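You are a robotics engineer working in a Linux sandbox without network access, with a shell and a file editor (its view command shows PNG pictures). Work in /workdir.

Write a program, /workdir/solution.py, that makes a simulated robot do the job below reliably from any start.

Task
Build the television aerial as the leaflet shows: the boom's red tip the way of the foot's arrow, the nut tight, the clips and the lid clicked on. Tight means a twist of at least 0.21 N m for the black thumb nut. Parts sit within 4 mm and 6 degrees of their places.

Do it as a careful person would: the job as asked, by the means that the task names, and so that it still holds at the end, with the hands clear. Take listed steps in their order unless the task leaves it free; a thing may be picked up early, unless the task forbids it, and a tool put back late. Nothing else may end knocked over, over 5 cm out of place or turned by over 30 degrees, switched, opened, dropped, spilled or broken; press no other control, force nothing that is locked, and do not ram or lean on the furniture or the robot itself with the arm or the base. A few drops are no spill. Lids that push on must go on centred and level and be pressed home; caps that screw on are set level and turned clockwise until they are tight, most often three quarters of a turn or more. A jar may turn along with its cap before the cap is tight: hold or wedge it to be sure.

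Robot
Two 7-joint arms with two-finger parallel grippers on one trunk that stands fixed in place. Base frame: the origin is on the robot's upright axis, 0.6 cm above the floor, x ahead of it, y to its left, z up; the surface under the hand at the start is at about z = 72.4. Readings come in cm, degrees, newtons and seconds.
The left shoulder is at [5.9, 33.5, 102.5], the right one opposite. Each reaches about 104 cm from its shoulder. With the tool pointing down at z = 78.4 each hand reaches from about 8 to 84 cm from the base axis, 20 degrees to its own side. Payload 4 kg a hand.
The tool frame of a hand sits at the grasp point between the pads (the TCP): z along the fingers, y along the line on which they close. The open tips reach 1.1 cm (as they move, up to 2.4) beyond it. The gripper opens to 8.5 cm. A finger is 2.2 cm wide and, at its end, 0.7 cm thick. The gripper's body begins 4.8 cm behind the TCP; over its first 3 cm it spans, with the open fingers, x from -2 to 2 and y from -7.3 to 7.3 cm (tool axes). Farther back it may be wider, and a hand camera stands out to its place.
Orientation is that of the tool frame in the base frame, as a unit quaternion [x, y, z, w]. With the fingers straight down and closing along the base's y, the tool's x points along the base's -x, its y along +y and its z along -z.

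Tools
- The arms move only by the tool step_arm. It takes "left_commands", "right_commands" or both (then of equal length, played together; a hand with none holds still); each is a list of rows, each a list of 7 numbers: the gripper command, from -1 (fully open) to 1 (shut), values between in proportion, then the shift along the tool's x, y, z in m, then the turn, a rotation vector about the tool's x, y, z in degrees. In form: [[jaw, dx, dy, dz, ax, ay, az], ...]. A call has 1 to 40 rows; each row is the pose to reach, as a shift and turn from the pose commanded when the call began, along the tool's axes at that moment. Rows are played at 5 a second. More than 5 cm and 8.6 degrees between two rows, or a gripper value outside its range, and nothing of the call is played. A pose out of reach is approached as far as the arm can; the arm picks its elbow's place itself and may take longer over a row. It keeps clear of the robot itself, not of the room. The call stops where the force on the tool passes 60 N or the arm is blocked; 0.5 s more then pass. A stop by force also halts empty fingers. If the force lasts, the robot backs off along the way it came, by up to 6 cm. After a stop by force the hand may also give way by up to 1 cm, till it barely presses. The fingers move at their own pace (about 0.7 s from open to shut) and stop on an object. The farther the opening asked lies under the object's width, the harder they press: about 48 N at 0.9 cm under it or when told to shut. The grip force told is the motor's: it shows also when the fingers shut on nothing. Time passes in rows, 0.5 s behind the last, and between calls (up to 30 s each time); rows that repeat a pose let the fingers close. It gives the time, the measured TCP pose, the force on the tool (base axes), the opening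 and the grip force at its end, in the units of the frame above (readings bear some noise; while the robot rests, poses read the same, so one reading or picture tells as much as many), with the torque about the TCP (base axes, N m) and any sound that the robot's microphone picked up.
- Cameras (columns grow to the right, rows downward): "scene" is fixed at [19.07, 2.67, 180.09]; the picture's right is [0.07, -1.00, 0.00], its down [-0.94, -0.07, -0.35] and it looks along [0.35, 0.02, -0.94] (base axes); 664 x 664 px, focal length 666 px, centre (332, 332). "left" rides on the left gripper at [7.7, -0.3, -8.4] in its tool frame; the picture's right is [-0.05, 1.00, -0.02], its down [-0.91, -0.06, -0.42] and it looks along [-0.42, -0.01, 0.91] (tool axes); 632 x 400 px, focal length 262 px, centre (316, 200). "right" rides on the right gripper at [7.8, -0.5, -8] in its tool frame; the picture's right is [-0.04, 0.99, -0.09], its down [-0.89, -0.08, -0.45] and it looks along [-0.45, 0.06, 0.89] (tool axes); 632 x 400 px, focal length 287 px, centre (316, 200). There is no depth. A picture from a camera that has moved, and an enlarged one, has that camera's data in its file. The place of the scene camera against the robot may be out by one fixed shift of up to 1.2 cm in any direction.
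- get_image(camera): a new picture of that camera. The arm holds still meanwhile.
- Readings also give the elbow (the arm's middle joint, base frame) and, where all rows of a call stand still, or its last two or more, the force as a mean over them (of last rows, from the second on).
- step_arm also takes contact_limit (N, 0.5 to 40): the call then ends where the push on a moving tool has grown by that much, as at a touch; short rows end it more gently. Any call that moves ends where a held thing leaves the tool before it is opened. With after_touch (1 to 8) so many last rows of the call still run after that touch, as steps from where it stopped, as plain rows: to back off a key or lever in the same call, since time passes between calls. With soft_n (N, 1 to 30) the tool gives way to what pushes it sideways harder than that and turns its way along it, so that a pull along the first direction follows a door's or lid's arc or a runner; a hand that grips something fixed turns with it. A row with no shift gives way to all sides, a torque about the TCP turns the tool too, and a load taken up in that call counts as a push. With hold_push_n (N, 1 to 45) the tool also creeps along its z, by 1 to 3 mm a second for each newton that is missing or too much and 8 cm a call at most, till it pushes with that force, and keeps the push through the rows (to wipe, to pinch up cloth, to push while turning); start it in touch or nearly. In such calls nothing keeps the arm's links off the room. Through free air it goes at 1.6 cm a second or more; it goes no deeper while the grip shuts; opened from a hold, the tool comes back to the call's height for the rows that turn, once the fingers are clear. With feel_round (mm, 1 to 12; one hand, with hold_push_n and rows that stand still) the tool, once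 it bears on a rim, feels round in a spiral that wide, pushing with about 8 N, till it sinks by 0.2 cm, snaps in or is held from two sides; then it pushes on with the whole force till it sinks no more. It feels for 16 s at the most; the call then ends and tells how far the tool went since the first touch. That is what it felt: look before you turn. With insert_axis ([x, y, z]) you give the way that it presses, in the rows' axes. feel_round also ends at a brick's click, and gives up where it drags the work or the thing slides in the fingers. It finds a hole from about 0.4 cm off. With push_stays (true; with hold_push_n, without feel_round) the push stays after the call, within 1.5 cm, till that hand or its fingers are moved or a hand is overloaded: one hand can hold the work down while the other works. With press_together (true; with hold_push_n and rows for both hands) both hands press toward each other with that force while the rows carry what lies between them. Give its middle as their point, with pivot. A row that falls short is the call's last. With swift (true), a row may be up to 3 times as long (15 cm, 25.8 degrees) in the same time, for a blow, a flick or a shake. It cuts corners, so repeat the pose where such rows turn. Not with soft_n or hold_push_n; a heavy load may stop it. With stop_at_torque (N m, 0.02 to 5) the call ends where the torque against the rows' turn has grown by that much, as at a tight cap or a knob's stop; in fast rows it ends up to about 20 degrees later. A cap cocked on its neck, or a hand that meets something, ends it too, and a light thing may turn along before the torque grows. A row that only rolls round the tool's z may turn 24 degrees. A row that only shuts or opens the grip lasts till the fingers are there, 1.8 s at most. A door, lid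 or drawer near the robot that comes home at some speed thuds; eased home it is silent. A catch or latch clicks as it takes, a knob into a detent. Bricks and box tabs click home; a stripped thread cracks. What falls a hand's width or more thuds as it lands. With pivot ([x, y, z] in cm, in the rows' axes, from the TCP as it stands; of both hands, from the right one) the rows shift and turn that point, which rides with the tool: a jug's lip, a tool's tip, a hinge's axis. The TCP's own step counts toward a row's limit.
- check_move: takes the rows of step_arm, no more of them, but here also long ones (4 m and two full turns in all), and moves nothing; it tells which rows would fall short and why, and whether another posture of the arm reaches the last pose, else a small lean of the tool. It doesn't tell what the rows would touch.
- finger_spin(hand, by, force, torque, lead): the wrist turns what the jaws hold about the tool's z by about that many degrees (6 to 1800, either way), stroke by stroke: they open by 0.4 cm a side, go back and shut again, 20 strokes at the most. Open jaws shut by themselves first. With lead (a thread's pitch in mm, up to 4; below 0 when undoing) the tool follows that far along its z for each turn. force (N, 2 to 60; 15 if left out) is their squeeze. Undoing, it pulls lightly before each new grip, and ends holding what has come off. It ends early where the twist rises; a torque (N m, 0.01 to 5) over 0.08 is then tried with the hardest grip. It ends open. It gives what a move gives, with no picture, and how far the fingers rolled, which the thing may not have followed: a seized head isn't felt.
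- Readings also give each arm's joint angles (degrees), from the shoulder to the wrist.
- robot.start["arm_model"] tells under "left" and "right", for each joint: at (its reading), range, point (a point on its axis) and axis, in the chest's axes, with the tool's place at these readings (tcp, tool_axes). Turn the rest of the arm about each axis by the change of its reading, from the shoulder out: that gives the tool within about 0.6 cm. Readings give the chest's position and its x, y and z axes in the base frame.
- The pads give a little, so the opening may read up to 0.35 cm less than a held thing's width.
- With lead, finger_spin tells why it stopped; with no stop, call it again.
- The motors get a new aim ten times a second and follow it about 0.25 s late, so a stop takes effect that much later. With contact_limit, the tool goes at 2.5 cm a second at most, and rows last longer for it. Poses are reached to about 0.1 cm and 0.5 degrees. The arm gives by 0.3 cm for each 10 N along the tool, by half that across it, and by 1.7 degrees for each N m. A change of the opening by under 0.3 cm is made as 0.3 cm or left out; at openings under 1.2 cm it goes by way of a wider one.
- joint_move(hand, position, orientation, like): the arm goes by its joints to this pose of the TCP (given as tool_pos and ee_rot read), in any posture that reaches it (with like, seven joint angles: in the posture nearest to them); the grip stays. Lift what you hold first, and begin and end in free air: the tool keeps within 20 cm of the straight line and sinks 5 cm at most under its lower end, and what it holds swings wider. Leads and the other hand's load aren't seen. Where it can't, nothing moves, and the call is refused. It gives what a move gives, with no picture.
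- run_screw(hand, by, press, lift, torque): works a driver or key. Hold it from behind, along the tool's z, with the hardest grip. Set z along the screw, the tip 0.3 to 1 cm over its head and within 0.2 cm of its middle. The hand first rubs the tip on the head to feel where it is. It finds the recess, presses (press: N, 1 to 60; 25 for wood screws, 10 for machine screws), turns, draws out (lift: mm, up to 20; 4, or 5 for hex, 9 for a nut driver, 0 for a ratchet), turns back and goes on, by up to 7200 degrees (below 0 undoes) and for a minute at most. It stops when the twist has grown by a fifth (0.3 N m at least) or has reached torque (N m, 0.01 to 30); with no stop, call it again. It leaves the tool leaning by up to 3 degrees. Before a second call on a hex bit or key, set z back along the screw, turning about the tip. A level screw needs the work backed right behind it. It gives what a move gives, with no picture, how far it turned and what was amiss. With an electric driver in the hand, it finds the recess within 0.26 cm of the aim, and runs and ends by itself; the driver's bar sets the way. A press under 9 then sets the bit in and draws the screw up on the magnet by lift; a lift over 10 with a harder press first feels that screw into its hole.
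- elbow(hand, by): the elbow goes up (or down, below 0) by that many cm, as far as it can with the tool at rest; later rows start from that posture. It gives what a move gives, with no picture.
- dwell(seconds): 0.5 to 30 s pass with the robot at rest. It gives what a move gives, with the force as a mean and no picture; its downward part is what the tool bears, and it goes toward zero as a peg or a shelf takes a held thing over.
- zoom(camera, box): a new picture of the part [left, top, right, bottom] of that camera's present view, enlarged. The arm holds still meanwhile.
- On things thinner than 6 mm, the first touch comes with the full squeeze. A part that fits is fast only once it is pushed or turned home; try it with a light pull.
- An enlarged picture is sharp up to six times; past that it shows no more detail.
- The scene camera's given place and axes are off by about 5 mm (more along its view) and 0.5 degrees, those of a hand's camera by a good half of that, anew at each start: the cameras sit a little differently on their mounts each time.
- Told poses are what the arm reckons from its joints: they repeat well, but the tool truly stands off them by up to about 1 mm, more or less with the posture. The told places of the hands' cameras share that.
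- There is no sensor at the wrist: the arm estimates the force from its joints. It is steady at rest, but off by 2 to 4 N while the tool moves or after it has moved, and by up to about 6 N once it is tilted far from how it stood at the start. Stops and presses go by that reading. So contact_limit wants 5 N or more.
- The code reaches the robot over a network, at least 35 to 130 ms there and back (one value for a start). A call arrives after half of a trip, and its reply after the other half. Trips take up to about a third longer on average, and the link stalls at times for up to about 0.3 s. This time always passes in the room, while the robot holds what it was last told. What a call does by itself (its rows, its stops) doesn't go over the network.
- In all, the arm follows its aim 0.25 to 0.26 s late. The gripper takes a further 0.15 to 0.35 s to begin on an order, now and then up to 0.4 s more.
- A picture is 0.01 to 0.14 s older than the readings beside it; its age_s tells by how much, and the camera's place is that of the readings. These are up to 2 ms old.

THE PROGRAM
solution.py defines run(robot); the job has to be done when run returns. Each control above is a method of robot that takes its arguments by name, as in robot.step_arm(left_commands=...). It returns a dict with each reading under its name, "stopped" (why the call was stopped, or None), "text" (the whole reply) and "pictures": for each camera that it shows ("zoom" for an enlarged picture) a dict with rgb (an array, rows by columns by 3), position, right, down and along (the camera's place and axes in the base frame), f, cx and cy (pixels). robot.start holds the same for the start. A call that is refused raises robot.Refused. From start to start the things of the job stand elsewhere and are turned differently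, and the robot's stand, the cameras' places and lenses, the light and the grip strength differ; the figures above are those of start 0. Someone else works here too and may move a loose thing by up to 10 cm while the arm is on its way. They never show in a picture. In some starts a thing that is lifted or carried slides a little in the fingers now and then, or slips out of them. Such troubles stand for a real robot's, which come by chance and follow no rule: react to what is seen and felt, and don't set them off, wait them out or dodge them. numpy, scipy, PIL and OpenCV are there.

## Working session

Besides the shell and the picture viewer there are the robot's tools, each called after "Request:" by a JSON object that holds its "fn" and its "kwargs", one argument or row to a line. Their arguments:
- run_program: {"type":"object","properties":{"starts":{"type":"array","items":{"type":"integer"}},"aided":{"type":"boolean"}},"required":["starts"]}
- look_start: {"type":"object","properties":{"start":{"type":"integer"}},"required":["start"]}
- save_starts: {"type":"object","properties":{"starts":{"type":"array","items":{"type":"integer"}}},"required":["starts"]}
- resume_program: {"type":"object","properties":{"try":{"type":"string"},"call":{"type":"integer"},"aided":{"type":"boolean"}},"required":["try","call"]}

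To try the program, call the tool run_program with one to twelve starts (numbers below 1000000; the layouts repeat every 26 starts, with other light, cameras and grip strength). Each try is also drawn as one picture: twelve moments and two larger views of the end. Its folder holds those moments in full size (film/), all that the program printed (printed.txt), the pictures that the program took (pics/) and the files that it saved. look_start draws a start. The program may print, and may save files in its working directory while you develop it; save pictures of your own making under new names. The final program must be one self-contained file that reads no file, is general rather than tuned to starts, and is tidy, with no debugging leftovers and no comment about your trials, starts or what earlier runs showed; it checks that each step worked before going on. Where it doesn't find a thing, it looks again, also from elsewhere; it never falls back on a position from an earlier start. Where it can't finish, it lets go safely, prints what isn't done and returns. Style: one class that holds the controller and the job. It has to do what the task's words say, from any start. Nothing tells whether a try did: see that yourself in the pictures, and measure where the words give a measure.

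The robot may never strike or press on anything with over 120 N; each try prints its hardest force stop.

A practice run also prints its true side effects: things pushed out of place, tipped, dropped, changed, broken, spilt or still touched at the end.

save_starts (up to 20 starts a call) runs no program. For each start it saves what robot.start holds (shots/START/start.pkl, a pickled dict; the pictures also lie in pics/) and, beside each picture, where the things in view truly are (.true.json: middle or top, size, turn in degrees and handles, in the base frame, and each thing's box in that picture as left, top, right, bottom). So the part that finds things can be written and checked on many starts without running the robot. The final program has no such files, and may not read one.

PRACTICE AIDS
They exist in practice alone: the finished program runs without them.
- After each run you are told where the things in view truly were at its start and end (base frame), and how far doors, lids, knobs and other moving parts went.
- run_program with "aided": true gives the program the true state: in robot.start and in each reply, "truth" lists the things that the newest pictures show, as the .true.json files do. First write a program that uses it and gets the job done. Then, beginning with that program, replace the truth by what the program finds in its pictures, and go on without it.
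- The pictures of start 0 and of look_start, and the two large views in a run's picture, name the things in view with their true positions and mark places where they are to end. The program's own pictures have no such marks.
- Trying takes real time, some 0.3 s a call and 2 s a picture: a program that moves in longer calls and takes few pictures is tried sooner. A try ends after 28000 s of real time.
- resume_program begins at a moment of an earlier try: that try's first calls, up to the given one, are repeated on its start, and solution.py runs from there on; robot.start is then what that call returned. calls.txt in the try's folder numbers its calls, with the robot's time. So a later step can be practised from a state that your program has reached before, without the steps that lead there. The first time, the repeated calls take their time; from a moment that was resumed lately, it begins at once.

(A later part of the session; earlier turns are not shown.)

```bash
cd /workdir && wc -l src/* && cat src/10_geom.py src/15_parts.py
```

```text
  214 src/10_geom.py
   84 src/15_parts.py
  113 src/20_vision.py
  247 src/25_find.py
  196 src/30_plan.py
  817 src/40_job.py
 1671 total
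"""Builds the television aerial of the leaflet with two arms.

The parts are found by fitting solid models to the edges in the hand cameras' pictures.
Lengths are in cm, angles in degrees, forces in N; a pose is a 4 x 4 matrix in the base frame.
"""
import itertools
from collections import namedtuple
from contextlib import suppress
from functools import lru_cache, partial
from types import SimpleNamespace

import cv2
import numpy as np
from scipy import ndimage
from scipy.spatial.transform import Rotation, Slerp

# ---------------------------------------------------------------- poses

UP = np.array([0.0, 0.0, 1.0])


def unit(v):
    return v / np.maximum(np.linalg.norm(v, axis=-1, keepdims=True), 1e-9)


def wrap(angle):
    return (angle + 180.0) % 360.0 - 180.0


def shift(x=0.0, y=0.0, z=0.0):
    pose = np.eye(4)
    pose[:3, 3] = x, y, z
    return pose


def turn(x=0.0, y=0.0, z=0.0):
    """The pose of a rotation vector."""
    pose = np.eye(4)
    pose[:3, :3] = cv2.Rodrigues(np.radians([x, y, z]))[0]
    return pose


def turn_of(pose):
    return np.degrees(Rotation.from_matrix(pose[:3, :3]).as_rotvec())


def placed(pose, point):
    """The same orientation at another point."""
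    return shift(*(point - pose[:3, 3])) @ pose


def carry(pose, points):
    return np.asarray(points, float) @ pose[:3, :3].T + pose[:3, 3]


def heading(v):
    return np.degrees(np.arctan2(v[1], v[0]))


def tilt(pose):
    return np.degrees(np.arccos(np.clip(pose[2, 2], -1, 1)))


def levelled(pose):
    """The pose with its steepest axis set upright."""
    axis = pose[:3, np.abs(pose[2, :3]).argmax()]
    across = np.cross(axis * np.sign(axis[2]), UP)
    return placed(turn(*unit(across) * np.degrees(np.arcsin(np.linalg.norm(across)))) @ pose, pose[:3, 3])


def apart(a, b):
    return np.linalg.norm(a[:3, 3] - b[:3, 3])


def tool_pose(point, yaw, lean=(0.0, 0.0)):
    """A downward tool: its x has the heading yaw, then the fingers lean toward +x and +y."""
    return shift(*point) @ turn(lean[1], -lean[0]) @ turn(z=yaw) @ turn(x=180)


def yaw_and_lean(pose):
    lean = unit(pose[:2, 2]) * (180.0 - tilt(pose))
    return heading((turn(-lean[1], lean[0]) @ pose)[:3, 0]), lean


inv = np.linalg.inv

# ---------------------------------------------------------------- solid models


def box(x, y, z):
    """A block; each extent is (from, to) or a half width."""
    span = np.array([(-e, e) if np.isscalar(e) else sorted(e) for e in (x, y, z)], float)
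    return shift(*span.mean(1)), np.diff(span)[:, 0] / 2, False


def tube(a, b, radius):
    a, b = np.array(a, float), np.array(b, float)
    axis = unit(b - a)
    pose = shift(*(a + b) / 2) @ turn(z=heading(axis)) @ turn(y=np.degrees(np.arccos(axis[2])))
    return pose, np.array([radius, radius, np.linalg.norm(b - a) / 2]), True


def ring(x, y, z, radius):
    corners = int(np.clip(radius * 26, 10, 36))
    angles = np.linspace(0, 2 * np.pi, corners + 1)
    radius = radius / np.cos(np.pi / corners)
    return [(x + radius * np.cos(a), y + radius * np.sin(a), z) for a in angles]


def in_solids(model, points):
    """The points in each solid's own axes, as [axis, solid, point]."""
    offsets = np.reshape(points, (-1, 3)).T - model.frames[:, :3, 3:]
    return (model.frames[:, :3, :3].swapaxes(1, 2) @ offsets).swapaxes(0, 1)


def distance(model, points):
    """Signed distance from the model's surface to each point."""
    local, halves, tubes = in_solids(model, points), model.halves.T[..., None], model.tubes
    out = np.abs(local) - halves
    out[0, tubes] = np.linalg.norm(local[:2, tubes], axis=0) - halves[0, tubes]
    out[1, tubes] = -1e3
    return (np.linalg.norm(np.maximum(out, 0), axis=0) + np.minimum(out.max(0), 0)).min(0)


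def hidden(model, points, eye, grow=-0.02):
    """Which points the model hides from the eye."""
    size = model.halves.T[..., None] + grow
    start = in_solids(model, points) / size
    ray = in_solids(model, eye) / size - start + 1e-9
    low, high = (-1 - start) / ray, (1 - start) / ray
    near = np.maximum(np.minimum(low, high).max(0), 0)
    far = np.minimum(np.maximum(low, high).min(0), 1)
    start, ray = start[:2], ray[:2]
    closest = np.clip(-(start * ray).sum(0) / (ray * ray).sum(0), near, far)
    within = np.linalg.norm(start + closest * ray, axis=0) < 1
    return ((near < far) & (within | ~model.tubes[:, None])).any(0)


def make_model(solids, lines=(), scale=1.0, pitch=0.3):
    """Solids, with points along their edges, their outlines and the lines drawn on them."""
    frames = np.reshape([solid[0] for solid in solids], (-1, 4, 4))
    halves = np.reshape([solid[1] for solid in solids], (-1, 3))
    model = SimpleNamespace(frames=frames, halves=halves, tubes=np.array([solid[2] for solid in solids], bool))
    rows = []

    def sample(a, b, radius=0.0):
        length = np.linalg.norm(b - a)
        count = max(1, round(length / (pitch * max(1.0, length / 3) ** 0.6)))
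        points = a + np.outer((np.arange(count) + 0.5) / count, b - a)
        return np.c_[points, np.tile([*unit(b - a), radius], (count, 1))]

    lines = [np.array(line, float) for line in lines]
    for pose, half, is_tube in solids:
        if is_tube:
            ends = carry(pose, [-half[2] * UP, half[2] * UP])
            rows += [sample(*ends, half[0]), sample(*ends, -half[0])]
            for z in (-half[2], half[2]):
                rim = ring(0, 0, z, half[0])
                if distance(model, carry(pose, np.multiply(rim, [0.7, 0.7, 1.03]))).min() > 0:
                    lines.append(carry(pose, rim))
            continue
        for axis, u, v in itertools.product(range(3), (-1, 1), (-1, 1)):
            edge = sample(*carry(pose, half * np.roll([[-1, u, v], [1, u, v]], axis, 1)))
            probes = np.roll([[0, -u, v], [0, u, v], [0, u, -v]], axis, 1) @ pose[:3, :3].T
            filled = sum(distance(model, edge[:, :3] + 0.01 * p) < 0 for p in probes)
            rows.append(edge[filled % 2 == 0])
    rows += [sample(a, b) for line in lines for a, b in zip(line, line[1:])]
    rows = np.vstack(rows)
    model.points, model.tangents, model.radii = rows[:, :3] * scale, rows[:, 3:6], rows[:, 6] * scale
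    model.low, model.high = model.points.min(0), model.points.max(0)
    model.middle = (model.low + model.high) / 2
    frames[:, :3, 3] *= scale
    halves *= scale
    return model


def joined(things, frame):
    """One model of several placed ones, in the given frame."""
    models, poses = [thing.model for thing in things], [inv(frame) @ thing.pose for thing in things]
    return SimpleNamespace(
        frames=np.vstack([pose @ model.frames for model, pose in zip(models, poses)]),
        points=np.vstack([carry(pose, model.points) for model, pose in zip(models, poses)]),
        tangents=np.vstack([model.tangents @ pose[:3, :3].T for model, pose in zip(models, poses)]),
        **{name: np.concatenate([vars(model)[name] for model in models]) for name in ("halves", "tubes", "radii")})


def body(model, pose):
    return SimpleNamespace(model=model, pose=pose)


def clearance(bodies, others, far=3.0):
    """Least distance, from -0.5 up to far, between two groups of placed models; below zero where they overlap."""
    least = far
    for pair in sorted(itertools.product(bodies, others), key=lambda pair: apart(pair[0].pose, pair[1].pose)):
        for solid, probe in (pair, pair[::-1]):
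            points, reach = carry(inv(solid.pose) @ probe.pose, probe.model.points), max(least, 0) + 1.5
            near = ((points > solid.model.low - reach) & (points < solid.model.high + reach)).all(1)
            if near.any():
                least = min(least, (distance(solid.model, points[near]) - thickness(probe.model)[near]).min())
            if least < -0.5:
                return -0.5
    return least


def thickness(model):
    """Wires are probed by their axes, stout cylinders by their rims."""
    return np.where(np.abs(model.radii) < 0.5, np.abs(model.radii), 0.0)


def depth_in(bodies, points):
    """How deep the deepest of the points lies in one of the placed models."""
    return -min((distance(one.model, carry(inv(one.pose), points)).min() for one in bodies), default=0.0)


# ---------------------------------------------------------------- the kit, at its nominal size
# Each part's frame has its origin on the underside, x along the boom and z up.

ROD_LENGTH = {"reflector": 24.0, "blue": 14.0, "yellow": 12.5, "orange": 11.0}
RIBS = {"dipole": (-12.8,), "reflector": (-18.5,), "blue": (-7.6, -3.4), "yellow": (4.4, 8.8),
        "orange": (13.2, 17.6)}
PRESS_HEIGHT = {"dipole": 1.93, "lid": 1.35}
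SIDES = (-1, 1)


@lru_cache(maxsize=None)
def part_model(kind, scale):
    solids = [box(0.79, (side * 0.82, side * 1.18), (0, 1.0)) for side in SIDES]
    lines = []
    if kind in ROD_LENGTH:
        solids += [box(0.79, 1.18, (1.0, 2.98))]
        solids += [tube((0, side * 1.18, 2.35), (0, side * ROD_LENGTH[kind] / 2, 2.35), 0.34) for side in SIDES]
    elif kind == "dipole":
        solids += [box(0.79, 1.18, (1.0, 1.7)), box(2.0, 2.3, (1.7, 1.93))]
        bend = [(1.2 * np.cos(a), 9.0 + 1.2 * np.sin(a)) for a in np.linspace(0, np.pi, 5)]
        for side in SIDES:
            wire = [(x, side * y, 2.5) for x, y in [(1.2, 2.3), *bend, (-1.2, 2.3)]]
            solids += [tube(a, b, 0.29) for a, b in zip(wire, wire[1:])]
            solids += [box((side * 1.77, side * 2.0), 2.3, (1.93, 3.3)),
                       box(1.77, (side * 2.07, side * 2.3), (1.93, 3.3))]
    elif kind == "foot":
        solids = [box(8.44, 5.44, (0, 1.2)), tube((0, 0, 1.2), (0, 0, 5.0), 1.2), box(1.59, 1.21, (5.0, 5.5)),
                  tube((0, 0, 5.5), (0, 0, 7.75), 0.31)]
        for side in SIDES:
            solids += [box(1.59, (side * 0.95, side * 1.21), (5.5, 6.4)),
                       box(1.59, (side * 0.79, side * 0.95), (5.5, 6.1))]
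        lines = [[(4.33, 1.1, 1.2), (7.03, 0, 1.2), (4.33, -1.1, 1.2), (4.33, 1.1, 1.2)], ring(0, 0, 8.1, 0.21)]
    elif kind == "boom":
        solids = [box((-20.0, 19.4), 0.74, (0, 1.5)), box((19.4, 20.6), 0.78, (-0.03, 1.53))]
        lines = [ring(0, 0, z, 0.36) for z in (0, 1.5)]
        for x in itertools.chain(*RIBS.values()):
            solids += [box((x - 0.21, x + 0.21), 0.61, (1.5, 1.6))]
            lines += [[(x, -0.61, 1.9), (x, 0.61, 1.9)]]
    elif kind == "nut":
        solids = [tube((0, 0, 0.6), (0, 0, 1.8), 1.4), tube((0, 0, 0), (0, 0, 0.6), 0.85)]
        lines = [ring(0, 0, z, 0.31) for z in (0, 1.8)]
    elif kind == "lid":
        solids = [box(2.27, 2.57, (0, 1.35))]
    else:
        solids = [box(1.58, 1.88, (0, 0.16)), box(0.62, 0.7, (0.16, 1.48))]
        lines = [ring(1.1 * u, 1.4 * v, 0.16, 0.28) for u in SIDES for v in SIDES]
        lines += [[(-0.62, y + side * 0.05, 1.56), (0.62, y + side * 0.05, 1.56)]
                  for y in (-0.35, 0, 0.35) for side in SIDES]
    return make_model(solids, lines, scale)


def tip_reach(opening):
    """How far the fingertips stand out beyond the TCP."""
    return np.sqrt(5.63 ** 2 - (opening / 2 - 0.6) ** 2) - 3.19


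@lru_cache(maxsize=None)
def pad_model(opening):
    """Those edges of the finger pads that the hand's camera sees."""
    tip, lines = tip_reach(opening), []
    root, corner = tip - 3.75, tip - 0.45
    for side in SIDES:
        inner, lining, outer = (side * (opening / 2 + depth) for depth in (0, 0.15, 0.657))
        lines += [[(1.1, lining, corner), (1.1, lining, root), (1.1, outer, root), (1.1, outer, corner)],
                  [(0.97, inner, tip - 0.173), (0.97, outer, tip - 0.173)],
                  [(0.6, inner, tip), (-0.6, inner, tip)], [(-1.1, inner, corner), (-1.1, inner, root)]]
    return make_model([], lines, pitch=0.1)


@lru_cache(maxsize=None)
def hand_model(opening, whole=True):
    """The gripper; whole, also its camera and the wrist."""
    half, tip = opening / 2, tip_reach(opening)
    solids = [box(1.95, 6.3 + half / 4, (-9.5, -4.8)), box(3.8, 4.3, (-16, -7.5))]
    for side in SIDES:
        solids += [box(1.1, (side * half, side * (half + 0.7)), (tip - 3.75, tip)),
                   box(0.75, (side * half, side * (half + 1.35)), (tip - 3.75, tip - 0.65)),
                   box(1.95, (side * half, side * (half + 3.3)), (-4.8, tip - 3.75))]
    if whole:
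        solids += [box((3.8, 11.0), 2.5, (-13, -7.3)), box((3.8, 7.2), 4.6, (-17.5, -13)),
                   box((-6.5, -3.8), 2.0, (-13.5, -9)), box(4.0, 4.0, (-26, -16)), box(5.0, 5.0, (-36, -26))]
    return make_model(solids, pitch=0.5)
```

```bash
cd /workdir && cat src/20_vision.py src/25_find.py
```

```text
# ---------------------------------------------------------------- fitting models to pictures

PROFILE_STEP = 0.02
TONE_STEP = np.float32(1e-4)  # pictures are kept as 16-bit logarithms, so that contrast doesn't depend on the light


def make_view(picture, hand, camera, screens):
    """A picture with its camera's pose and the placed models that may stand in the way."""
    tone = cv2.GaussianBlur(np.log1p(picture["rgb"] / np.float32(25)), (0, 0), 0.8)
    return SimpleNamespace(tone=(tone / TONE_STEP).astype(np.uint16), camera=camera, eye=camera[:3, 3],
                           f=picture["f"], centre=np.array([picture["cx"], picture["cy"]]) - 0.5,
                           hand=hand, screens=screens, coarse=None)


def screened(view, bodies):
    return SimpleNamespace(**{**vars(view), "screens": view.screens + list(bodies)})


def project(view, points):
    local = (points - view.eye) @ view.camera[:3, :3]
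    return view.centre + view.f * local[..., :2] / np.maximum(local[..., 2:], 0.1)


def in_sight(view, points):
    pixels = project(view, points)
    seen = ((pixels > 3) & (pixels < np.array(view.tone.shape[1::-1]) - 4)).all(1)
    for screen in view.screens:
        back = inv(screen.pose)
        seen[seen] = ~hidden(screen.model, carry(back, points[seen]), carry(back, view.eye), 0.0)
    return seen


def tone_at(view, points):
    return TONE_STEP * cv2.remap(view.tone, project(view, points).astype(np.float32), None, cv2.INTER_LINEAR,
                                 borderMode=cv2.BORDER_REPLICATE)


def outline(model, pose, view):
    """The model's edge points that the view shows, with their tangents and normals."""
    eye = carry(inv(pose), view.eye)
    across = np.cross(model.tangents, unit(eye - model.points))
    normals = unit(across)
    points = model.points + normals * model.radii[:, None]
    seen = (np.linalg.norm(across, axis=1) > 0.3) & ~hidden(model, points, eye)
    points = carry(pose, points)
    seen[seen] = in_sight(view, points[seen])
    return points[seen], model.tangents[seen] @ pose[:3, :3].T, normals[seen] @ pose[:3, :3].T


def edge_profiles(view, points, tangents, normals, reach):
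    """For each point, how much like a sharp edge (0 to 1) the picture is along its normal."""
    pixel = np.linalg.norm(points - view.eye, axis=1).mean() / view.f
    steps = round(reach / PROFILE_STEP)
    line = points[:, None] + normals[:, None] * (np.arange(-steps, steps + 1) * PROFILE_STEP)[:, None]
    tone = np.mean([tone_at(view, line + t * tangents[:, None]) for t in (-0.1, -0.03, 0.03, 0.1)], 0)
    width = max(pixel / PROFILE_STEP, 1.2)
    slope = np.linalg.norm(ndimage.gaussian_filter1d(tone, 0.7 * width, axis=1, order=1), axis=2) * width
    around = ndimage.gaussian_filter1d(slope, 2.5 * width, axis=1)
    return np.maximum(slope - around, 0) / (0.5 * slope + 0.008)


def fit(pairs, pose, slack, swing, pivot=(0, 0, 0), ray=(0, 0, 0), stretch=0.0, axes=np.eye(3)):
    """Moves a model onto the edges of the pictures.

    pairs are (model, view); slack (cm) and swing (degrees, about the pivot) tell for each of the axes
    how far the pose may be off, ray is a further doubt along one line and stretch the doubt in size.
    Gives the pose, the change of size and a score: the share of the edges that were found.
    """
    chance = np.random.default_rng(0)
    doubt = np.diag(np.r_[np.ones(3) * slack, np.radians(np.ones(3) * swing), stretch + 1e-5] ** 2)
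    for block in (doubt[:3, :3], doubt[3:6, 3:6]):
        block[:] = axes @ block @ axes.T
    doubt[:3, :3] += np.outer(ray, ray)
    stiffness, moved = inv(doubt), np.zeros(7)
    for reach, blurs in ((1.2, (0.14, 0.1, 0.07)), (0.6, (0.07, 0.05)), (0.4, ()), (0.4, ())):
        centre, sized = carry(pose, pivot), pose @ np.diag([*np.ones(3) + moved[6], 1])
        profiles, effects = [], []
        for model, view in pairs:
            points, tangents, normals = outline(model, sized, view)
            if len(points) > 5:
                profiles.append(edge_profiles(view, points, tangents, normals, reach))
                effects.append(np.c_[normals, np.cross(points - centre, normals),
                                     ((points - pose[:3, 3]) * normals).sum(1)])
        if not profiles:
            return SimpleNamespace(pose=pose, growth=1.0, score=0.0, count=0)
        profiles, effects = np.vstack(profiles), np.vstack(effects)
        offsets = np.linspace(-reach, reach, profiles.shape[1])
        step, spread = np.zeros(7), doubt * (1.0 if reach > 1 else 0.15)
        for blur in blurs:
            soft = ndimage.gaussian_filter1d(ndimage.maximum_filter1d(
                profiles, 1 + 2 * round(blur / PROFILE_STEP / 2), axis=1), blur / PROFILE_STEP / 2, axis=1)
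            soft[:, [0, -1]] = 0
            for _ in range(2):
                tries = np.vstack([step, chance.multivariate_normal(step, spread, 500)])
                cells = np.clip((tries @ effects.T + reach) / PROFILE_STEP + 0.5, 0, len(offsets) - 1)
                merit = soft[np.arange(len(soft)), cells.astype(int)].mean(1)
                merit -= 0.002 * ((tries + moved) @ stiffness * (tries + moved)).sum(1)
                best = tries[np.argsort(-merit)[:30]]
                step = best[0]
                spread = 0.6 * (best - step).T @ (best - step) / len(best) + 0.03 * spread
        for window in (0.06, 0.05, 0.04, 0.04, 0.04, 0.04):
            miss = offsets - (effects @ step)[:, None]
            pull = profiles ** 2 * np.exp(-0.5 * (miss / window) ** 2)
            weights = pull.max(1) / 0.08 ** 2
            wanted = (pull * miss).sum(1) / (pull.sum(1) + 1e-9)
            step = step + np.linalg.solve(effects.T * weights @ effects + stiffness,
                                          effects.T @ (weights * wanted) - stiffness @ (moved + step))
        moved += step
        pose = shift(*(centre + step[:3])) @ turn(*np.degrees(step[3:6])) @ shift(*-centre) @ pose
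    score = np.minimum(np.sqrt(pull.max(1)) / 0.6, 1).sum() / (len(pull) + 15)
    return SimpleNamespace(pose=pose, growth=1 + moved[6], score=score, count=len(pull))


# ---------------------------------------------------------------- finding things in wide pictures

RED, ORANGE, YELLOW, BLUE = (1, -1.8, 0.8), (1, -1, 0), (0.3, 0.7, -1), (-0.3, -0.7, 1)
GREEN, LIGHT, DARK, GREY = (-0.5, 1, -0.5), (0.4, 0.3, 0.3), (-0.4, -0.3, -0.3), None
HUE = np.float32([[1, -1, 0], [0, 1, -1], [0.12, 0.12, 0.12]]).T
BOARD_THICKNESS, MAT_THICKNESS, MAT_DEPTH = 0.8, 0.5, 24.0
UPRIGHT = turn()

# The turns (about x, y) with which a part can come to rest other than upright.
TUMBLES = {"foot": [], "boom": [(90, 0), (180, 0), (-90, 0)], "nut": [(0, 90), (0, 180)],
           "dipole": [(0, 55), (0, 90), (0, 180)], "lid": [(0, 90), (90, 0), (0, 180)],
           "balun": [(0, 124), (130, 0), (0, 180)], **dict.fromkeys(ROD_LENGTH, [(0, 90), (0, 180)])}

# The patch that gives a part away: its colour, its least width, its reach, and its place on the part.
PATCHES = {"foot": (RED, 1.0, 2.2, (5.2, 0, 1.2)), "boom": (RED, 0.6, 1.8, (20.0, 0, 1.1)),
           "yellow": (YELLOW, 1.0, 2.6, (0, 0, 1.9)), "orange": (ORANGE, 1.0, 2.6, (0, 0, 1.9)),
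           "blue": (BLUE, 1.0, 2.6, (0, 0, 1.9)), "dipole": (LIGHT, 2.0, 4.0, (0, 0, 2.5)),
           "lid": (GREY, 2.0, 4.0, (0, 0, 0.9)), "reflector": (GREY, 0.9, 2.4, (0, 0, 1.9)),
           "nut": (GREY, 1.4, 2.2, (0, 0, 1.1)), "balun": (GREEN, 0.3, 4.0, (0, 0, 0.2))}


def on_level(view, pixels, z):
    """Where the rays of the pixels meet the height z."""
    rays = np.c_[(pixels - view.centre) / view.f, np.ones(len(pixels))] @ view.camera[:3, :3].T
    return view.eye + rays * (z - view.eye[2]) / np.minimum(rays[:, 2:], -0.05)


def disc(width):
    return cv2.getStructuringElement(cv2.MORPH_ELLIPSE, (int(width) | 1,) * 2)


def find_board(views, level):
    """The green board: the pose of its top's middle (y along its length) and its half sizes."""
    step = 0.25
    grid = np.stack(np.meshgrid(np.arange(30, 100, step), np.arange(-70, 75, step), level), -1)[:, :, 0]
    votes, strips = np.zeros(grid.shape[:2]), grid.reshape(20, -1, 3)
    for hand in {view.hand for view in views}:
        own = [view for view in views if view.hand == hand]
        seen = np.reshape([in_sight(view, strip) for view in own for strip in strips], (-1, *votes.shape))
        hues = np.array([cv2.medianBlur(tone_at(view, grid), 3) @ HUE[:, :2] for view in own])
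        greenness = np.minimum(-hues[seen][:, 0], hues[seen][:, 1])
        green = np.median(hues[seen][greenness > np.percentile(greenness, 70)], 0)
        votes += (np.where(np.linalg.norm(hues - green, axis=3) < 0.1, 1.1, -1) * seen).sum(0)
    green = cv2.morphologyEx((votes > 0).astype(np.uint8), cv2.MORPH_OPEN, disc(5))
    labels, _ = ndimage.label(cv2.morphologyEx(green, cv2.MORPH_CLOSE, disc(15)))
    points = grid[labels == 1 + np.bincount(labels.ravel(), minlength=2)[1:].argmax()]
    spans = {yaw: np.percentile(carry(turn(z=-yaw), points), (0.2, 99.8), axis=0) for yaw in np.arange(-30, 30, 0.25)}
    yaw = min(spans, key=lambda yaw: np.ptp(spans[yaw], axis=0)[:2].prod())
    return SimpleNamespace(pose=turn(z=yaw) @ shift(*spans[yaw].mean(0)), half=np.ptp(spans[yaw], axis=0)[:2] / 2 + 0.1)


def find_border(views, board, side, beyond, colour):
    """At which of the distances beyond one end of the board the table's look changes most toward the colour."""
    grid = np.stack(np.meshgrid(np.arange(-30, -2, 0.5), side * (board.half[1] + beyond), -1.0), -1)[:, :, 0]
    points = carry(board.pose, grid)
    change = sum(ndimage.gaussian_filter1d(tone_at(view, points) @ np.float32(colour), 3, axis=0, order=1)
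                 * in_sight(view, points.reshape(-1, 3)).reshape(grid.shape[:2]) for view in views)
    return side * (board.half[1] + np.median(beyond[change.argmax(0)]))


def find_room(views, board):
    """What the hands keep out of: the wall on the right, the leaflet behind, the valves past the mat's left end."""
    wall = find_border(views, board, -1, np.arange(9, 25, 0.2), DARK)
    mat = find_border(views, board, 1, np.arange(0.5, 9, 0.1), ORANGE)
    leaflet, leaflet_size, _ = box((0, 10), 29, (0, 29))
    solids = [box(100, (wall - 20, wall), (-5, 100)),
              (shift(board.half[0] + 2, 0, -1.3) @ turn(y=17) @ leaflet, leaflet_size, False),
              box(10.2, (mat, 90), (-5, 0.5)), box((-10.2, -6), (mat + 0.3, 90), (-5, 7.3)),
              box((-6, 0), (mat + 1.3, 90), (-5, 7.3)), box((0, 5), (mat + 1.3, 90), (-5, 10.6)),
              box((5, 10.2), (mat + 0.3, 90), (-5, 10.6)), box((-11, 50), (mat + 12, 90), (-5, 13))]
    return body(make_model(solids, pitch=2.0), board.pose)


def ground_level(board, point):
    """The board's top over the board, the mat's elsewhere."""
    inside = (np.abs(carry(inv(board.pose), point)[:2]) < board.half).all()
    return board.pose[2, 3] - (0.0 if inside else BOARD_THICKNESS)


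def in_work_area(board, point):
    x, y, _ = carry(inv(board.pose), point)
    return -MAT_DEPTH - board.half[0] < x < board.half[0] + 8 and -14 - board.half[1] < y < board.half[1] + 6


def coarse(view, level):
    """The view at a millimetre a pixel, with a map of its edges for each of twelve directions."""
    if view.coarse is None:
        factor = min(1.0, (view.eye[2] - level) / view.f / 0.1)
        tone = cv2.resize(view.tone, None, fx=factor, fy=factor, interpolation=cv2.INTER_AREA)
        down, right = np.gradient(TONE_STEP * tone, axis=(0, 1))
        slopes = [np.linalg.norm(np.float32(np.cos(a)) * down - np.float32(np.sin(a)) * right, axis=2)
                  for a in np.arange(12) * np.pi / 12]
        edges = [np.maximum(slopes[k] - 1.5 * slopes[k - 6] - 0.003, 0) for k in range(12)]
        edges = [cv2.dilate(np.rint(255 * edge / (edge + 0.025)).astype(np.uint8), disc(3)) for edge in edges]
        edges = [cv2.GaussianBlur(edge, (0, 0), 1.0) for edge in edges]
        view.coarse = SimpleNamespace(**{**vars(view), "tone": tone, "edges": np.array(edges), "f": view.f * factor,
                                         "centre": (view.centre + 0.5) * factor - 0.5})
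    return view.coarse


def patches(view, kind, level):
    """Spots that have the colour and size of the part's patch, as (strength, pixel)."""
    colour, least, reach, _ = PATCHES[kind]
    per_cm = view.f / (view.eye[2] - level) / 2
    tone = cv2.medianBlur((view.tone // 100).astype(np.uint8), int(3.6 * least * per_cm) | 1)
    tone = tone[::2, ::2] * TONE_STEP * 100
    around = np.array([tone - np.roll(tone, np.rint(reach * per_cm * np.r_[np.cos(a), np.sin(a)]).astype(int), (0, 1))
                       for a in np.arange(16) * np.pi / 8])
    contrast = np.linalg.norm(around @ HUE, axis=3) if colour is GREY else around @ np.float32(colour)
    relief = np.sort(contrast, axis=0)[2:6].mean(0)
    if colour is GREY:
        relief *= np.clip(1.5 - np.linalg.norm(tone @ HUE[:, :2], axis=2) / 0.2, 0, 1) * (around.mean((0, 3)) < 0.3)
    relief = cv2.GaussianBlur(np.maximum(relief, 0), (0, 0), reach * per_cm / 4)
    peaks = np.argwhere((relief == ndimage.maximum_filter(relief, int(2 * per_cm))) & (relief > 0.015))
    return [(relief[row, column], 2 * np.array([[column, row]])) for row, column in peaks]


def edge_match(view, model, pose, moves):
    """How well the model's outline lies on a coarse view's edges after each of the small moves."""
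    points, tangents, _ = outline(model, pose, view)
    way = np.rint(heading((project(view, points + 0.1 * tangents) - project(view, points)).T) / 15).astype(int) % 12
    at = project(view, points @ moves[:, :3, :3].swapaxes(1, 2) + moves[:, None, :3, 3])
    at = np.clip(np.rint(at).astype(int), 0, np.array(view.tone.shape[1::-1]) - 1)
    return view.edges[way, at[..., 1], at[..., 0]].sum(1) / 255 / (len(way) + 0.1 * len(model.points))


def guesses(view, kind, scale, pixel, board, tumbled, height):
    """The likeliest poses of a part whose patch is at the pixel, as (match, pose)."""
    model, anchor = part_model(kind, scale), np.multiply(PATCHES[kind][3], scale)
    level = ground_level(board, on_level(view, pixel, board.pose[2, 3] + 1 + height)[0]) + height
    step = min(10.0, np.degrees(0.35 / np.linalg.norm(model.points - anchor, axis=1).max()))
    nudges = np.array([shift(x, y) for x, y in itertools.product(np.linspace(-1, 1, 11), repeat=2)])
    found = []
    for rest, period in resting_ways(kind, tumbled):
        spot = on_level(view, pixel, level + carry(rest, anchor)[2] - carry(rest, model.points)[:, 2].min())[0]
        poses = [shift(*spot) @ turn(z=yaw) @ rest @ shift(*-anchor) for yaw in np.arange(0, period, step)]
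        matches = np.array([edge_match(view, model, pose, nudges) for pose in poses])
        best = matches.max(1)
        found += [(best[peak], nudges[matches[peak].argmax()] @ poses[peak])
                  for peak in np.flatnonzero(best == ndimage.maximum_filter1d(best, int(60 / step), mode="wrap"))]
    return sorted(found, key=lambda guess: -guess[0])


def resting_ways(kind, tumbled):
    """The ways in which a part may lie, each with the turn after which it looks the same again."""
    period = {"foot": 360, "boom": 360, "nut": 1}.get(kind, 180)
    turns = [(0, 0)] + TUMBLES[kind] * (tumbled or kind in ROD_LENGTH)
    return [(turn(x, y), period if (x + y) % 180 == 0 else 360) for x, y in turns]


def propped(views, model, pose, anchor, eye):
    """Of the poses that look alike from the eye, but lie higher or slant, the one that suits the coarse views best."""
    centre, reach = carry(pose, anchor), np.linalg.norm(model.points - anchor, axis=1).max()
    ray = unit(eye - centre)
    hinge = unit(np.cross(pose[:3, (model.high - model.low).argmax()], ray))
    ways = np.array(list(itertools.product(range(-2, 12), range(-round(reach), round(reach) + 1)))) * 0.4
    moves = np.array([shift(*centre + rise * ray) @ turn(*hinge * np.degrees(slant / reach)) @ shift(*-centre)
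                      for rise, slant in ways])
    match = sum(edge_match(view, model, pose, moves) for view in views)
    return moves[(match - 0.02 * np.abs(ways).sum(1)).argmax()] @ pose


def has_colour(views, kind, point):
    """Whether the views show the colour of this kind of rod's clip at the point."""
    tones = [tone_at(view, point[None, None])[0, 0] for view in views if in_sight(view, point[None])[0]]
    if kind not in ROD_LENGTH or not tones:
        return True
    red, yellow, _ = np.median(tones, 0) @ HUE
    warmth = red + yellow
    return {"orange": warmth > 0.45 and red > 0.35 * yellow, "yellow": warmth > 0.45 and red < 0.47 * yellow,
            "blue": warmth < -0.22, "reflector": -0.3 < warmth < 0.45}[kind]


def leads(views, kind, scale, board, known=(), near=None, tumbled=False, height=0.0):
    """Rough sightings of a part as (guesses, view): the clear ones first, then the best of the rest."""
    level, spots = board.pose[2, 3] + height, []
    for view in views:
        small = coarse(view, level)
        for strength, pixel in patches(small, kind, level):
            ray = np.vstack([on_level(small, pixel, level + z) for z in np.arange(-1, 8.5, 0.25)])
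            spot = ray[8]
            if in_work_area(board, spot) and in_sight(view, spot[None])[0] and depth_in(known, ray) < 0.4:
                away = 0 if near is None else np.linalg.norm(spot - near)
                spots.append((strength / (1 + away / 10), spot, small, pixel))
    tried, faint = [], []
    for _, spot, small, pixel in sorted(spots, key=lambda spot: -spot[0]):
        if len(tried) < 40 and sum(np.linalg.norm(spot - other) < 2 for other in tried) < 3:
            tried.append(spot)
            likely = guesses(small, kind, scale, pixel, board, tumbled, height)
            if likely[0][0] > 0.6:
                yield likely, small
            else:
                faint.append((likely, small))
    yield from sorted(faint, key=lambda lead: -lead[0][0][0])[:5]


def tilt_doubt(kind, angle):
    """The foot and the boom lie flat; the small parts may be propped up on something."""
    return (0.3, 0.3, 2) if kind in ("foot", "boom") else (angle, angle, 2)


def measure_foot(views, level):
    """Finds the foot when neither the kit's size nor the board's height is known: its pose and scale, or None."""
    everywhere = SimpleNamespace(pose=shift(z=level), half=np.array([200.0, 200.0]))
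    best, best_score = None, 0.6
    for likely, small in leads(views, "foot", 1.0, everywhere):
        own = [view for view in views if view.hand == small.hand]
        first = fit([(part_model("foot", 1.0), view) for view in own if view.eye is small.eye], likely[0][1], 0.4,
                    (0.1, 0.1, 2), ray=2.5 * unit(likely[0][1][:3, 3] - small.eye)).pose
        for scale in (0.92, 0.96, 1.0, 1.04, 1.08):
            found = fit([(part_model("foot", scale), view) for view in own],
                        placed(first, small.eye + scale * (first[:3, 3] - small.eye)), 0.15, (0.1, 0.1, 1),
                        ray=0.8 * unit(first[:3, 3] - small.eye), stretch=0.02)
            if found.score > best_score:
                best, best_score = SimpleNamespace(pose=found.pose, scale=scale * found.growth), found.score
        if best_score > 0.75:
            break
    return best


def search(views, kind, scale, board, known=(), mirages=(), near=None, tumbled=False, height=0.0):
    """The best fit of a part to the views that is neither a known part nor a mirage, or None.

    near is where it was last, and height how far above the table it may lie. A part that has tumbled
    may lie on any face, and also on the foot or the boom.
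    """
    model, anchor = part_model(kind, scale), np.multiply(PATCHES[kind][3], scale)
    best, best_merit, taken = None, 1.08, [*known, *mirages]
    others = [part for part in known if not (tumbled and part.kind in ("foot", "boom"))]
    for likely, small in leads(views, kind, scale, board, others, near, tumbled, height):
        own = [view for view in views if view.hand == small.hand]
        for match, pose in likely[:4]:
            if match < 0.8 * likely[0][0]:
                break
            if tumbled:
                pose = propped([view.coarse for view in own], model, pose, anchor, small.eye)
            found = fit([(model, view) for view in own], pose, 0.25, tilt_doubt(kind, 6), anchor,
                        0.8 * unit(carry(pose, anchor) - small.eye))
            spot = carry(found.pose, anchor)
            if (match + found.score > best_merit and has_colour(own, kind, spot) and depth_in(taken, spot) < 0.1
                    and clearance([body(model, found.pose)], taken) > -0.45):
                best, best_merit = found, match + found.score
        if best_merit > 1.3:
            break
    return best
```

```bash
cd /workdir && cat src/30_plan.py
```

```text
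# ---------------------------------------------------------------- reach, paths and grips

SIDE_OF = {"left": 1, "right": -1}
OTHER = {"left": "right", "right": "left"}
WIDE_OPEN = 8.5
STAND_OFF = 6.5  # how far short of a grip the hand stops to look
FIRM = 1.0  # a narrower grip pinches a wire, round which the part can roll


def arm_of(start, hand):
    """An arm's joint axes as they stand at the start, its shoulder and the lengths of its links."""
    told, chest = start["arm_model"][hand], shift(*start["chest position"])
    chest[:3, :3] = np.transpose(start["chest axes"])
    tool = shift(*told["tcp"])
    tool[:3, :3] = Rotation.from_matrix(np.transpose(told["tool_axes"])).as_matrix()
    points, tool = carry(chest, told["point"]), chest @ tool
    upper, fore, wrist = np.linalg.norm(np.diff([*points[1::2], tool[:3, 3]], axis=0), axis=1)
    return SimpleNamespace(points=points, axes=unit(told["axis"] @ chest[:3, :3].T), angles=np.array(told["at"]),
                           limits=np.transpose(told["range"]) + [[4], [-4]], tool=tool, shoulder=points[1],
                           upper=upper, fore=fore, wrist=wrist, side=SIDE_OF[hand])


def stance(arm, angles):
    """Where the arm's joints and its tool are at these joint angles."""
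    moved, points, axes = np.eye(4), [], []
    for point, axis, angle in zip(arm.points, arm.axes, angles - arm.angles):
        moved = moved @ shift(*point) @ turn(*axis * angle) @ shift(*-point)
        points.append(carry(moved, point))
        axes.append(moved[:3, :3] @ axis)
    return SimpleNamespace(points=np.array(points), axes=np.array(axes), tool=moved @ arm.tool)


def joint_angles(arm, tool, like):
    """The joint angles near the given ones that put the tool at the pose; the upper arm's roll is kept."""
    angles, free = np.array(like, float), [0, 1, 3, 4, 5, 6]
    for _ in range(40):
        now = stance(arm, angles)
        miss = np.r_[(tool - now.tool)[:3, 3], 0.5 * turn_of(tool @ inv(now.tool))]
        if np.linalg.norm(miss) < 0.01:
            break
        effects = np.c_[np.radians(np.cross(now.axes, now.tool[:3, 3] - now.points)), 0.5 * now.axes][free]
        step = np.linalg.solve(effects @ effects.T + 1e-4 * np.eye(6), effects @ miss)
        angles[free] += step / max(1.0, np.abs(step).max() / 15)
    return np.clip(angles, *arm.limits)


def elbow_up(arm, tool):
    """The joint angles that put the tool at the pose with the elbow up."""
    stand = posture(arm, tool)
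    return joint_angles(arm, tool, [stand.inboard, 35, 0, 90, arm.side * stand.roll, stand.bend, -arm.side * stand.twist])


def posture(arm, tools):
    """How the arm stands, elbow up, at each of the tool poses: the forearm's roll, the wrist's bend and its twist."""
    x, z = tools[..., :3, 0], tools[..., :3, 2]
    out = tools[..., :3, 3] - arm.wrist * z - arm.shoulder
    reach = np.linalg.norm(out, axis=-1, keepdims=True)
    along = np.minimum((reach ** 2 + arm.upper ** 2 - arm.fore ** 2) / (2 * reach), arm.upper)
    elbow = unit(out) * along + unit(UP - out * out[..., 2:] / reach ** 2) * np.sqrt(arm.upper ** 2 - along ** 2)
    fore, hinge = unit(out - elbow), unit(np.cross(UP, out))
    return SimpleNamespace(out=out, reach=reach[..., 0], inboard=-arm.side * heading(out.T),
                           roll=heading([(np.cross(hinge, fore) * z).sum(-1), (hinge * z).sum(-1)]),
                           bend=np.degrees(np.arccos(np.clip((fore * z).sum(-1), -1, 1))),
                           twist=heading([(fore * x).sum(-1), (np.cross(x, fore) * z).sum(-1)]))


def effort(arm, tools, most_lean=42.0):
    """What each of the tool poses costs the arm; infinite where it, or its stand-off, is out of reach."""
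    stand = posture(arm, tools)
    lean = np.degrees(np.arccos(np.clip(-tools[..., 2, 2], -1, 1)))
    reaches = np.array([stand.reach, np.linalg.norm(stand.out - STAND_OFF * tools[..., :3, 2], axis=-1)])
    cost = ((lean / 25) ** 2 + (stand.twist / 140) ** 4 + (stand.inboard / 60) ** 2
            + np.maximum(stand.reach - 62, 0) / 10 + np.maximum(22 - stand.bend, 0) / 15)
    possible = ((lean < most_lean) & (np.abs(stand.twist) < 160) & (np.abs(stand.roll) < 125) & (stand.bend > 12)
                & (stand.bend < 108) & (reaches.min(0) > 27) & (reaches.max(0) < arm.upper + arm.fore - 1.5)
                & (stand.inboard < 72))
    return np.where(possible, cost, np.inf)


def feasible(costs):
    """The indices of the finite costs, the least first."""
    return np.argsort(costs)[:np.isfinite(costs).sum()]


def raised(arm, angles, height):
    """The joint angles with the tool taken up to that height, and drawn in where the arm is too short for it."""
    tool = stance(arm, angles).tool
    if tool[2, 3] > height - 0.2:
        return angles
    tool[2, 3] = height
    stand = posture(arm, tool)
    excess = max(stand.reach - (arm.upper + arm.fore - 0.6), 0)
    return joint_angles(arm, shift(*-excess * unit(stand.out)) @ tool, angles)


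def joint_path(arm, *stops):
    """The tool's poses while all joints turn evenly from each set of angles to the next."""
    for start, end in zip(stops, stops[1:]):
        count = max(apart(stance(arm, start).tool, stance(arm, end).tool) / 1.5, np.abs(end - start).max() / 5)
        yield from (stance(arm, angles).tool for angles in np.linspace(start, end, 2 + int(count))[1:])


def sweep(arm, start, goal):
    """Poses along the straight line, the wrist turning the way round that its range allows."""
    (yaw, lean), (last_yaw, last_lean) = yaw_and_lean(start), yaw_and_lean(goal)
    twist = posture(arm, goal).twist - posture(arm, start).twist
    swing = twist + wrap(last_yaw - yaw - twist)
    count = 2 + int(max(apart(start, goal) / 2, abs(swing) / 6, np.linalg.norm(last_lean - lean) / 6))
    return [tool_pose(start[:3, 3] + u * (goal - start)[:3, 3], yaw + u * swing, lean + u * (last_lean - lean))
            for u in np.linspace(0, 1, count)]


def paced(path, stride):
    """One pose a row along the path, easing in and out."""
    path = np.array(path)
    turns = Rotation.from_matrix(path[:, :3, :3])
    rows = np.maximum(np.linalg.norm(np.diff(path[:, :3, 3], axis=0), axis=1) / stride,
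                      np.degrees((turns[1:] * turns[:-1].inv()).magnitude()) / 8.0)
    marks = np.r_[0, np.cumsum(rows + 1e-6)]
    speeds = np.r_[0.4, np.ones(int(marks[-1] + 0.2)), 0.6, 0.3] if marks[-1] > 1 else np.ones(1)
    at = np.minimum(np.cumsum(speeds) / speeds.sum(), 1) * marks[-1]
    poses = np.tile(np.eye(4), (len(at), 1, 1))
    poses[:, :3, :3] = Slerp(marks, turns)(at).as_matrix()
    poses[:, :3, 3] = np.transpose([np.interp(at, marks, path[:, axis, 3]) for axis in range(3)])
    return poses


@lru_cache(maxsize=None)
def grips(kind, scale):
    """The ways to hold a part: tool poses in its frame, each with the width between the pads and a cost."""
    found = []

    def add(point, facing, width, depths, cost=0.0, pitches=range(-180, 180, 10), flips=(0, 180)):
        for pitch, flip, (rank, depth) in itertools.product(pitches, flips, enumerate(depths)):
            pose = (shift(*np.multiply(point, scale)) @ facing @ turn(x=180) @ turn(y=pitch) @ turn(z=flip)
                    @ shift(z=depth * scale - tip_reach(width * scale)))
            found.append((pose, width * scale, cost + 0.35 * rank ** 2))

    crosswise, steep = turn(z=90), range(-40, 41, 10)
    if kind in ROD_LENGTH:
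        add((0, 0, 2.35), crosswise, 1.58, (0.6, 0.3, 0.1), 0.0, range(-60, 61, 10))
        add((0, 0, 0.7), UPRIGHT, 2.36, (0.55, 0.3), 1.5, range(70, 291, 10))
        for out, side, roll in itertools.product((2.7, 3.5, 4.4, 5.3, 6.2, 8.5, 11.0), SIDES, range(0, 360, 9)):
            if out < ROD_LENGTH[kind] / 2 - 0.7:
                add((0, side * out, 2.35), turn(y=roll) @ crosswise, 0.76, (0.8, 0.5, 0.35), 0.3 * out,
                    range(-48, 49, 12))
    elif kind == "dipole":
        add((0, 0, 2.5), crosswise, 4.0, (0.8, 0.4))
        for y in (-5.5, -3.8, 3.8, 5.5):
            add((0, y, 2.5), crosswise, 3.0, (0.9,), 0.6 * abs(y))
            for side, roll in itertools.product(SIDES, range(45, 136, 9)):
                add((1.2 * side, y, 2.5), turn(y=side * roll) @ crosswise, 0.64, (0.7,), 0.8 * abs(y), steep)
    elif kind == "foot":
        add((0, 0, 5.3), UPRIGHT, 2.42, (2.6, 1.8, 1.0), 0.0, steep)
    elif kind == "boom":
        for x, flip, roll in itertools.product((-5.5, -3.4, 0, 3.4, 5.5, 6.6), (0, 180), range(0, 360, 90)):
            hole_unseen = x > 0 if flip == 0 else x < 0
            if roll % 180 == 0 or all(abs(x - rib) > 2 for rib in itertools.chain(*RIBS.values())):
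                add((x, 0, 0.75), turn(x=roll), 1.49, (0.4, 0.1), 0.4 * abs(x) + 2.0 * hole_unseen, steep, [flip])
    elif kind == "nut":
        for yaw in range(0, 180, 15):
            add((0, 0, 1.2), turn(z=yaw), 2.8, (0.65, 0.4))
    elif kind == "lid":
        add((0, 0, 0.9), crosswise, 4.56, (0.5, 0.25))
        add((0, 0, 0.9), UPRIGHT, 5.16, (0.5, 0.25), 0.3)
    else:
        add((0, 0, 1.1), UPRIGHT, 1.4, (0.4, 0.25))
        add((0, 0, 1.1), crosswise, 1.3, (0.4, 0.25), 1.0)
        for facing, width in ((UPRIGHT, 3.76), (crosswise, 3.16)):
            add((0, 0, 0.08), facing, width, (0.5, 0.3), 0.0, range(90, 271, 10))
    poses, widths, costs = (np.array(column) for column in zip(*found))
    return SimpleNamespace(poses=poses, widths=widths, costs=costs)


def meetings(giving, taking, side, points):
    """Poses for a part at which two hands with these grips face each other, the giver on the given side."""
    y = side * unit(taking[:3, 2] - giving[:3, 2])
    x = unit(np.cross(giving[:3, 2] + taking[:3, 2] + 0.001 * giving[:3, 0], y))
    frame = shift(*taking[:3, 3])
    frame[:3, :3] = np.c_[x, y, np.cross(x, y)]
    turns = [turn(z=yaw) @ turn(y=roll) @ inv(frame) for yaw in (0, -25, 25) for roll in range(0, 360, 30)]
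    return np.concatenate([shift(*point) @ turns for point in points])


def alike(kind):
    """The turns after which a part fits its seat just the same."""
    return [turn(z=yaw) for yaw in range(0, 360, {"foot": 360, "boom": 360, "nut": 30}.get(kind, 180))]


def misfit(kind, pose, seat):
    """How far a part is from its seat: the shift in the seat's axes, and the angle."""
    off = inv(seat) @ pose
    angle = tilt(off) if kind == "nut" else min(np.linalg.norm(turn_of(off @ same)) for same in alike(kind))
    return off[:3, 3], angle
```

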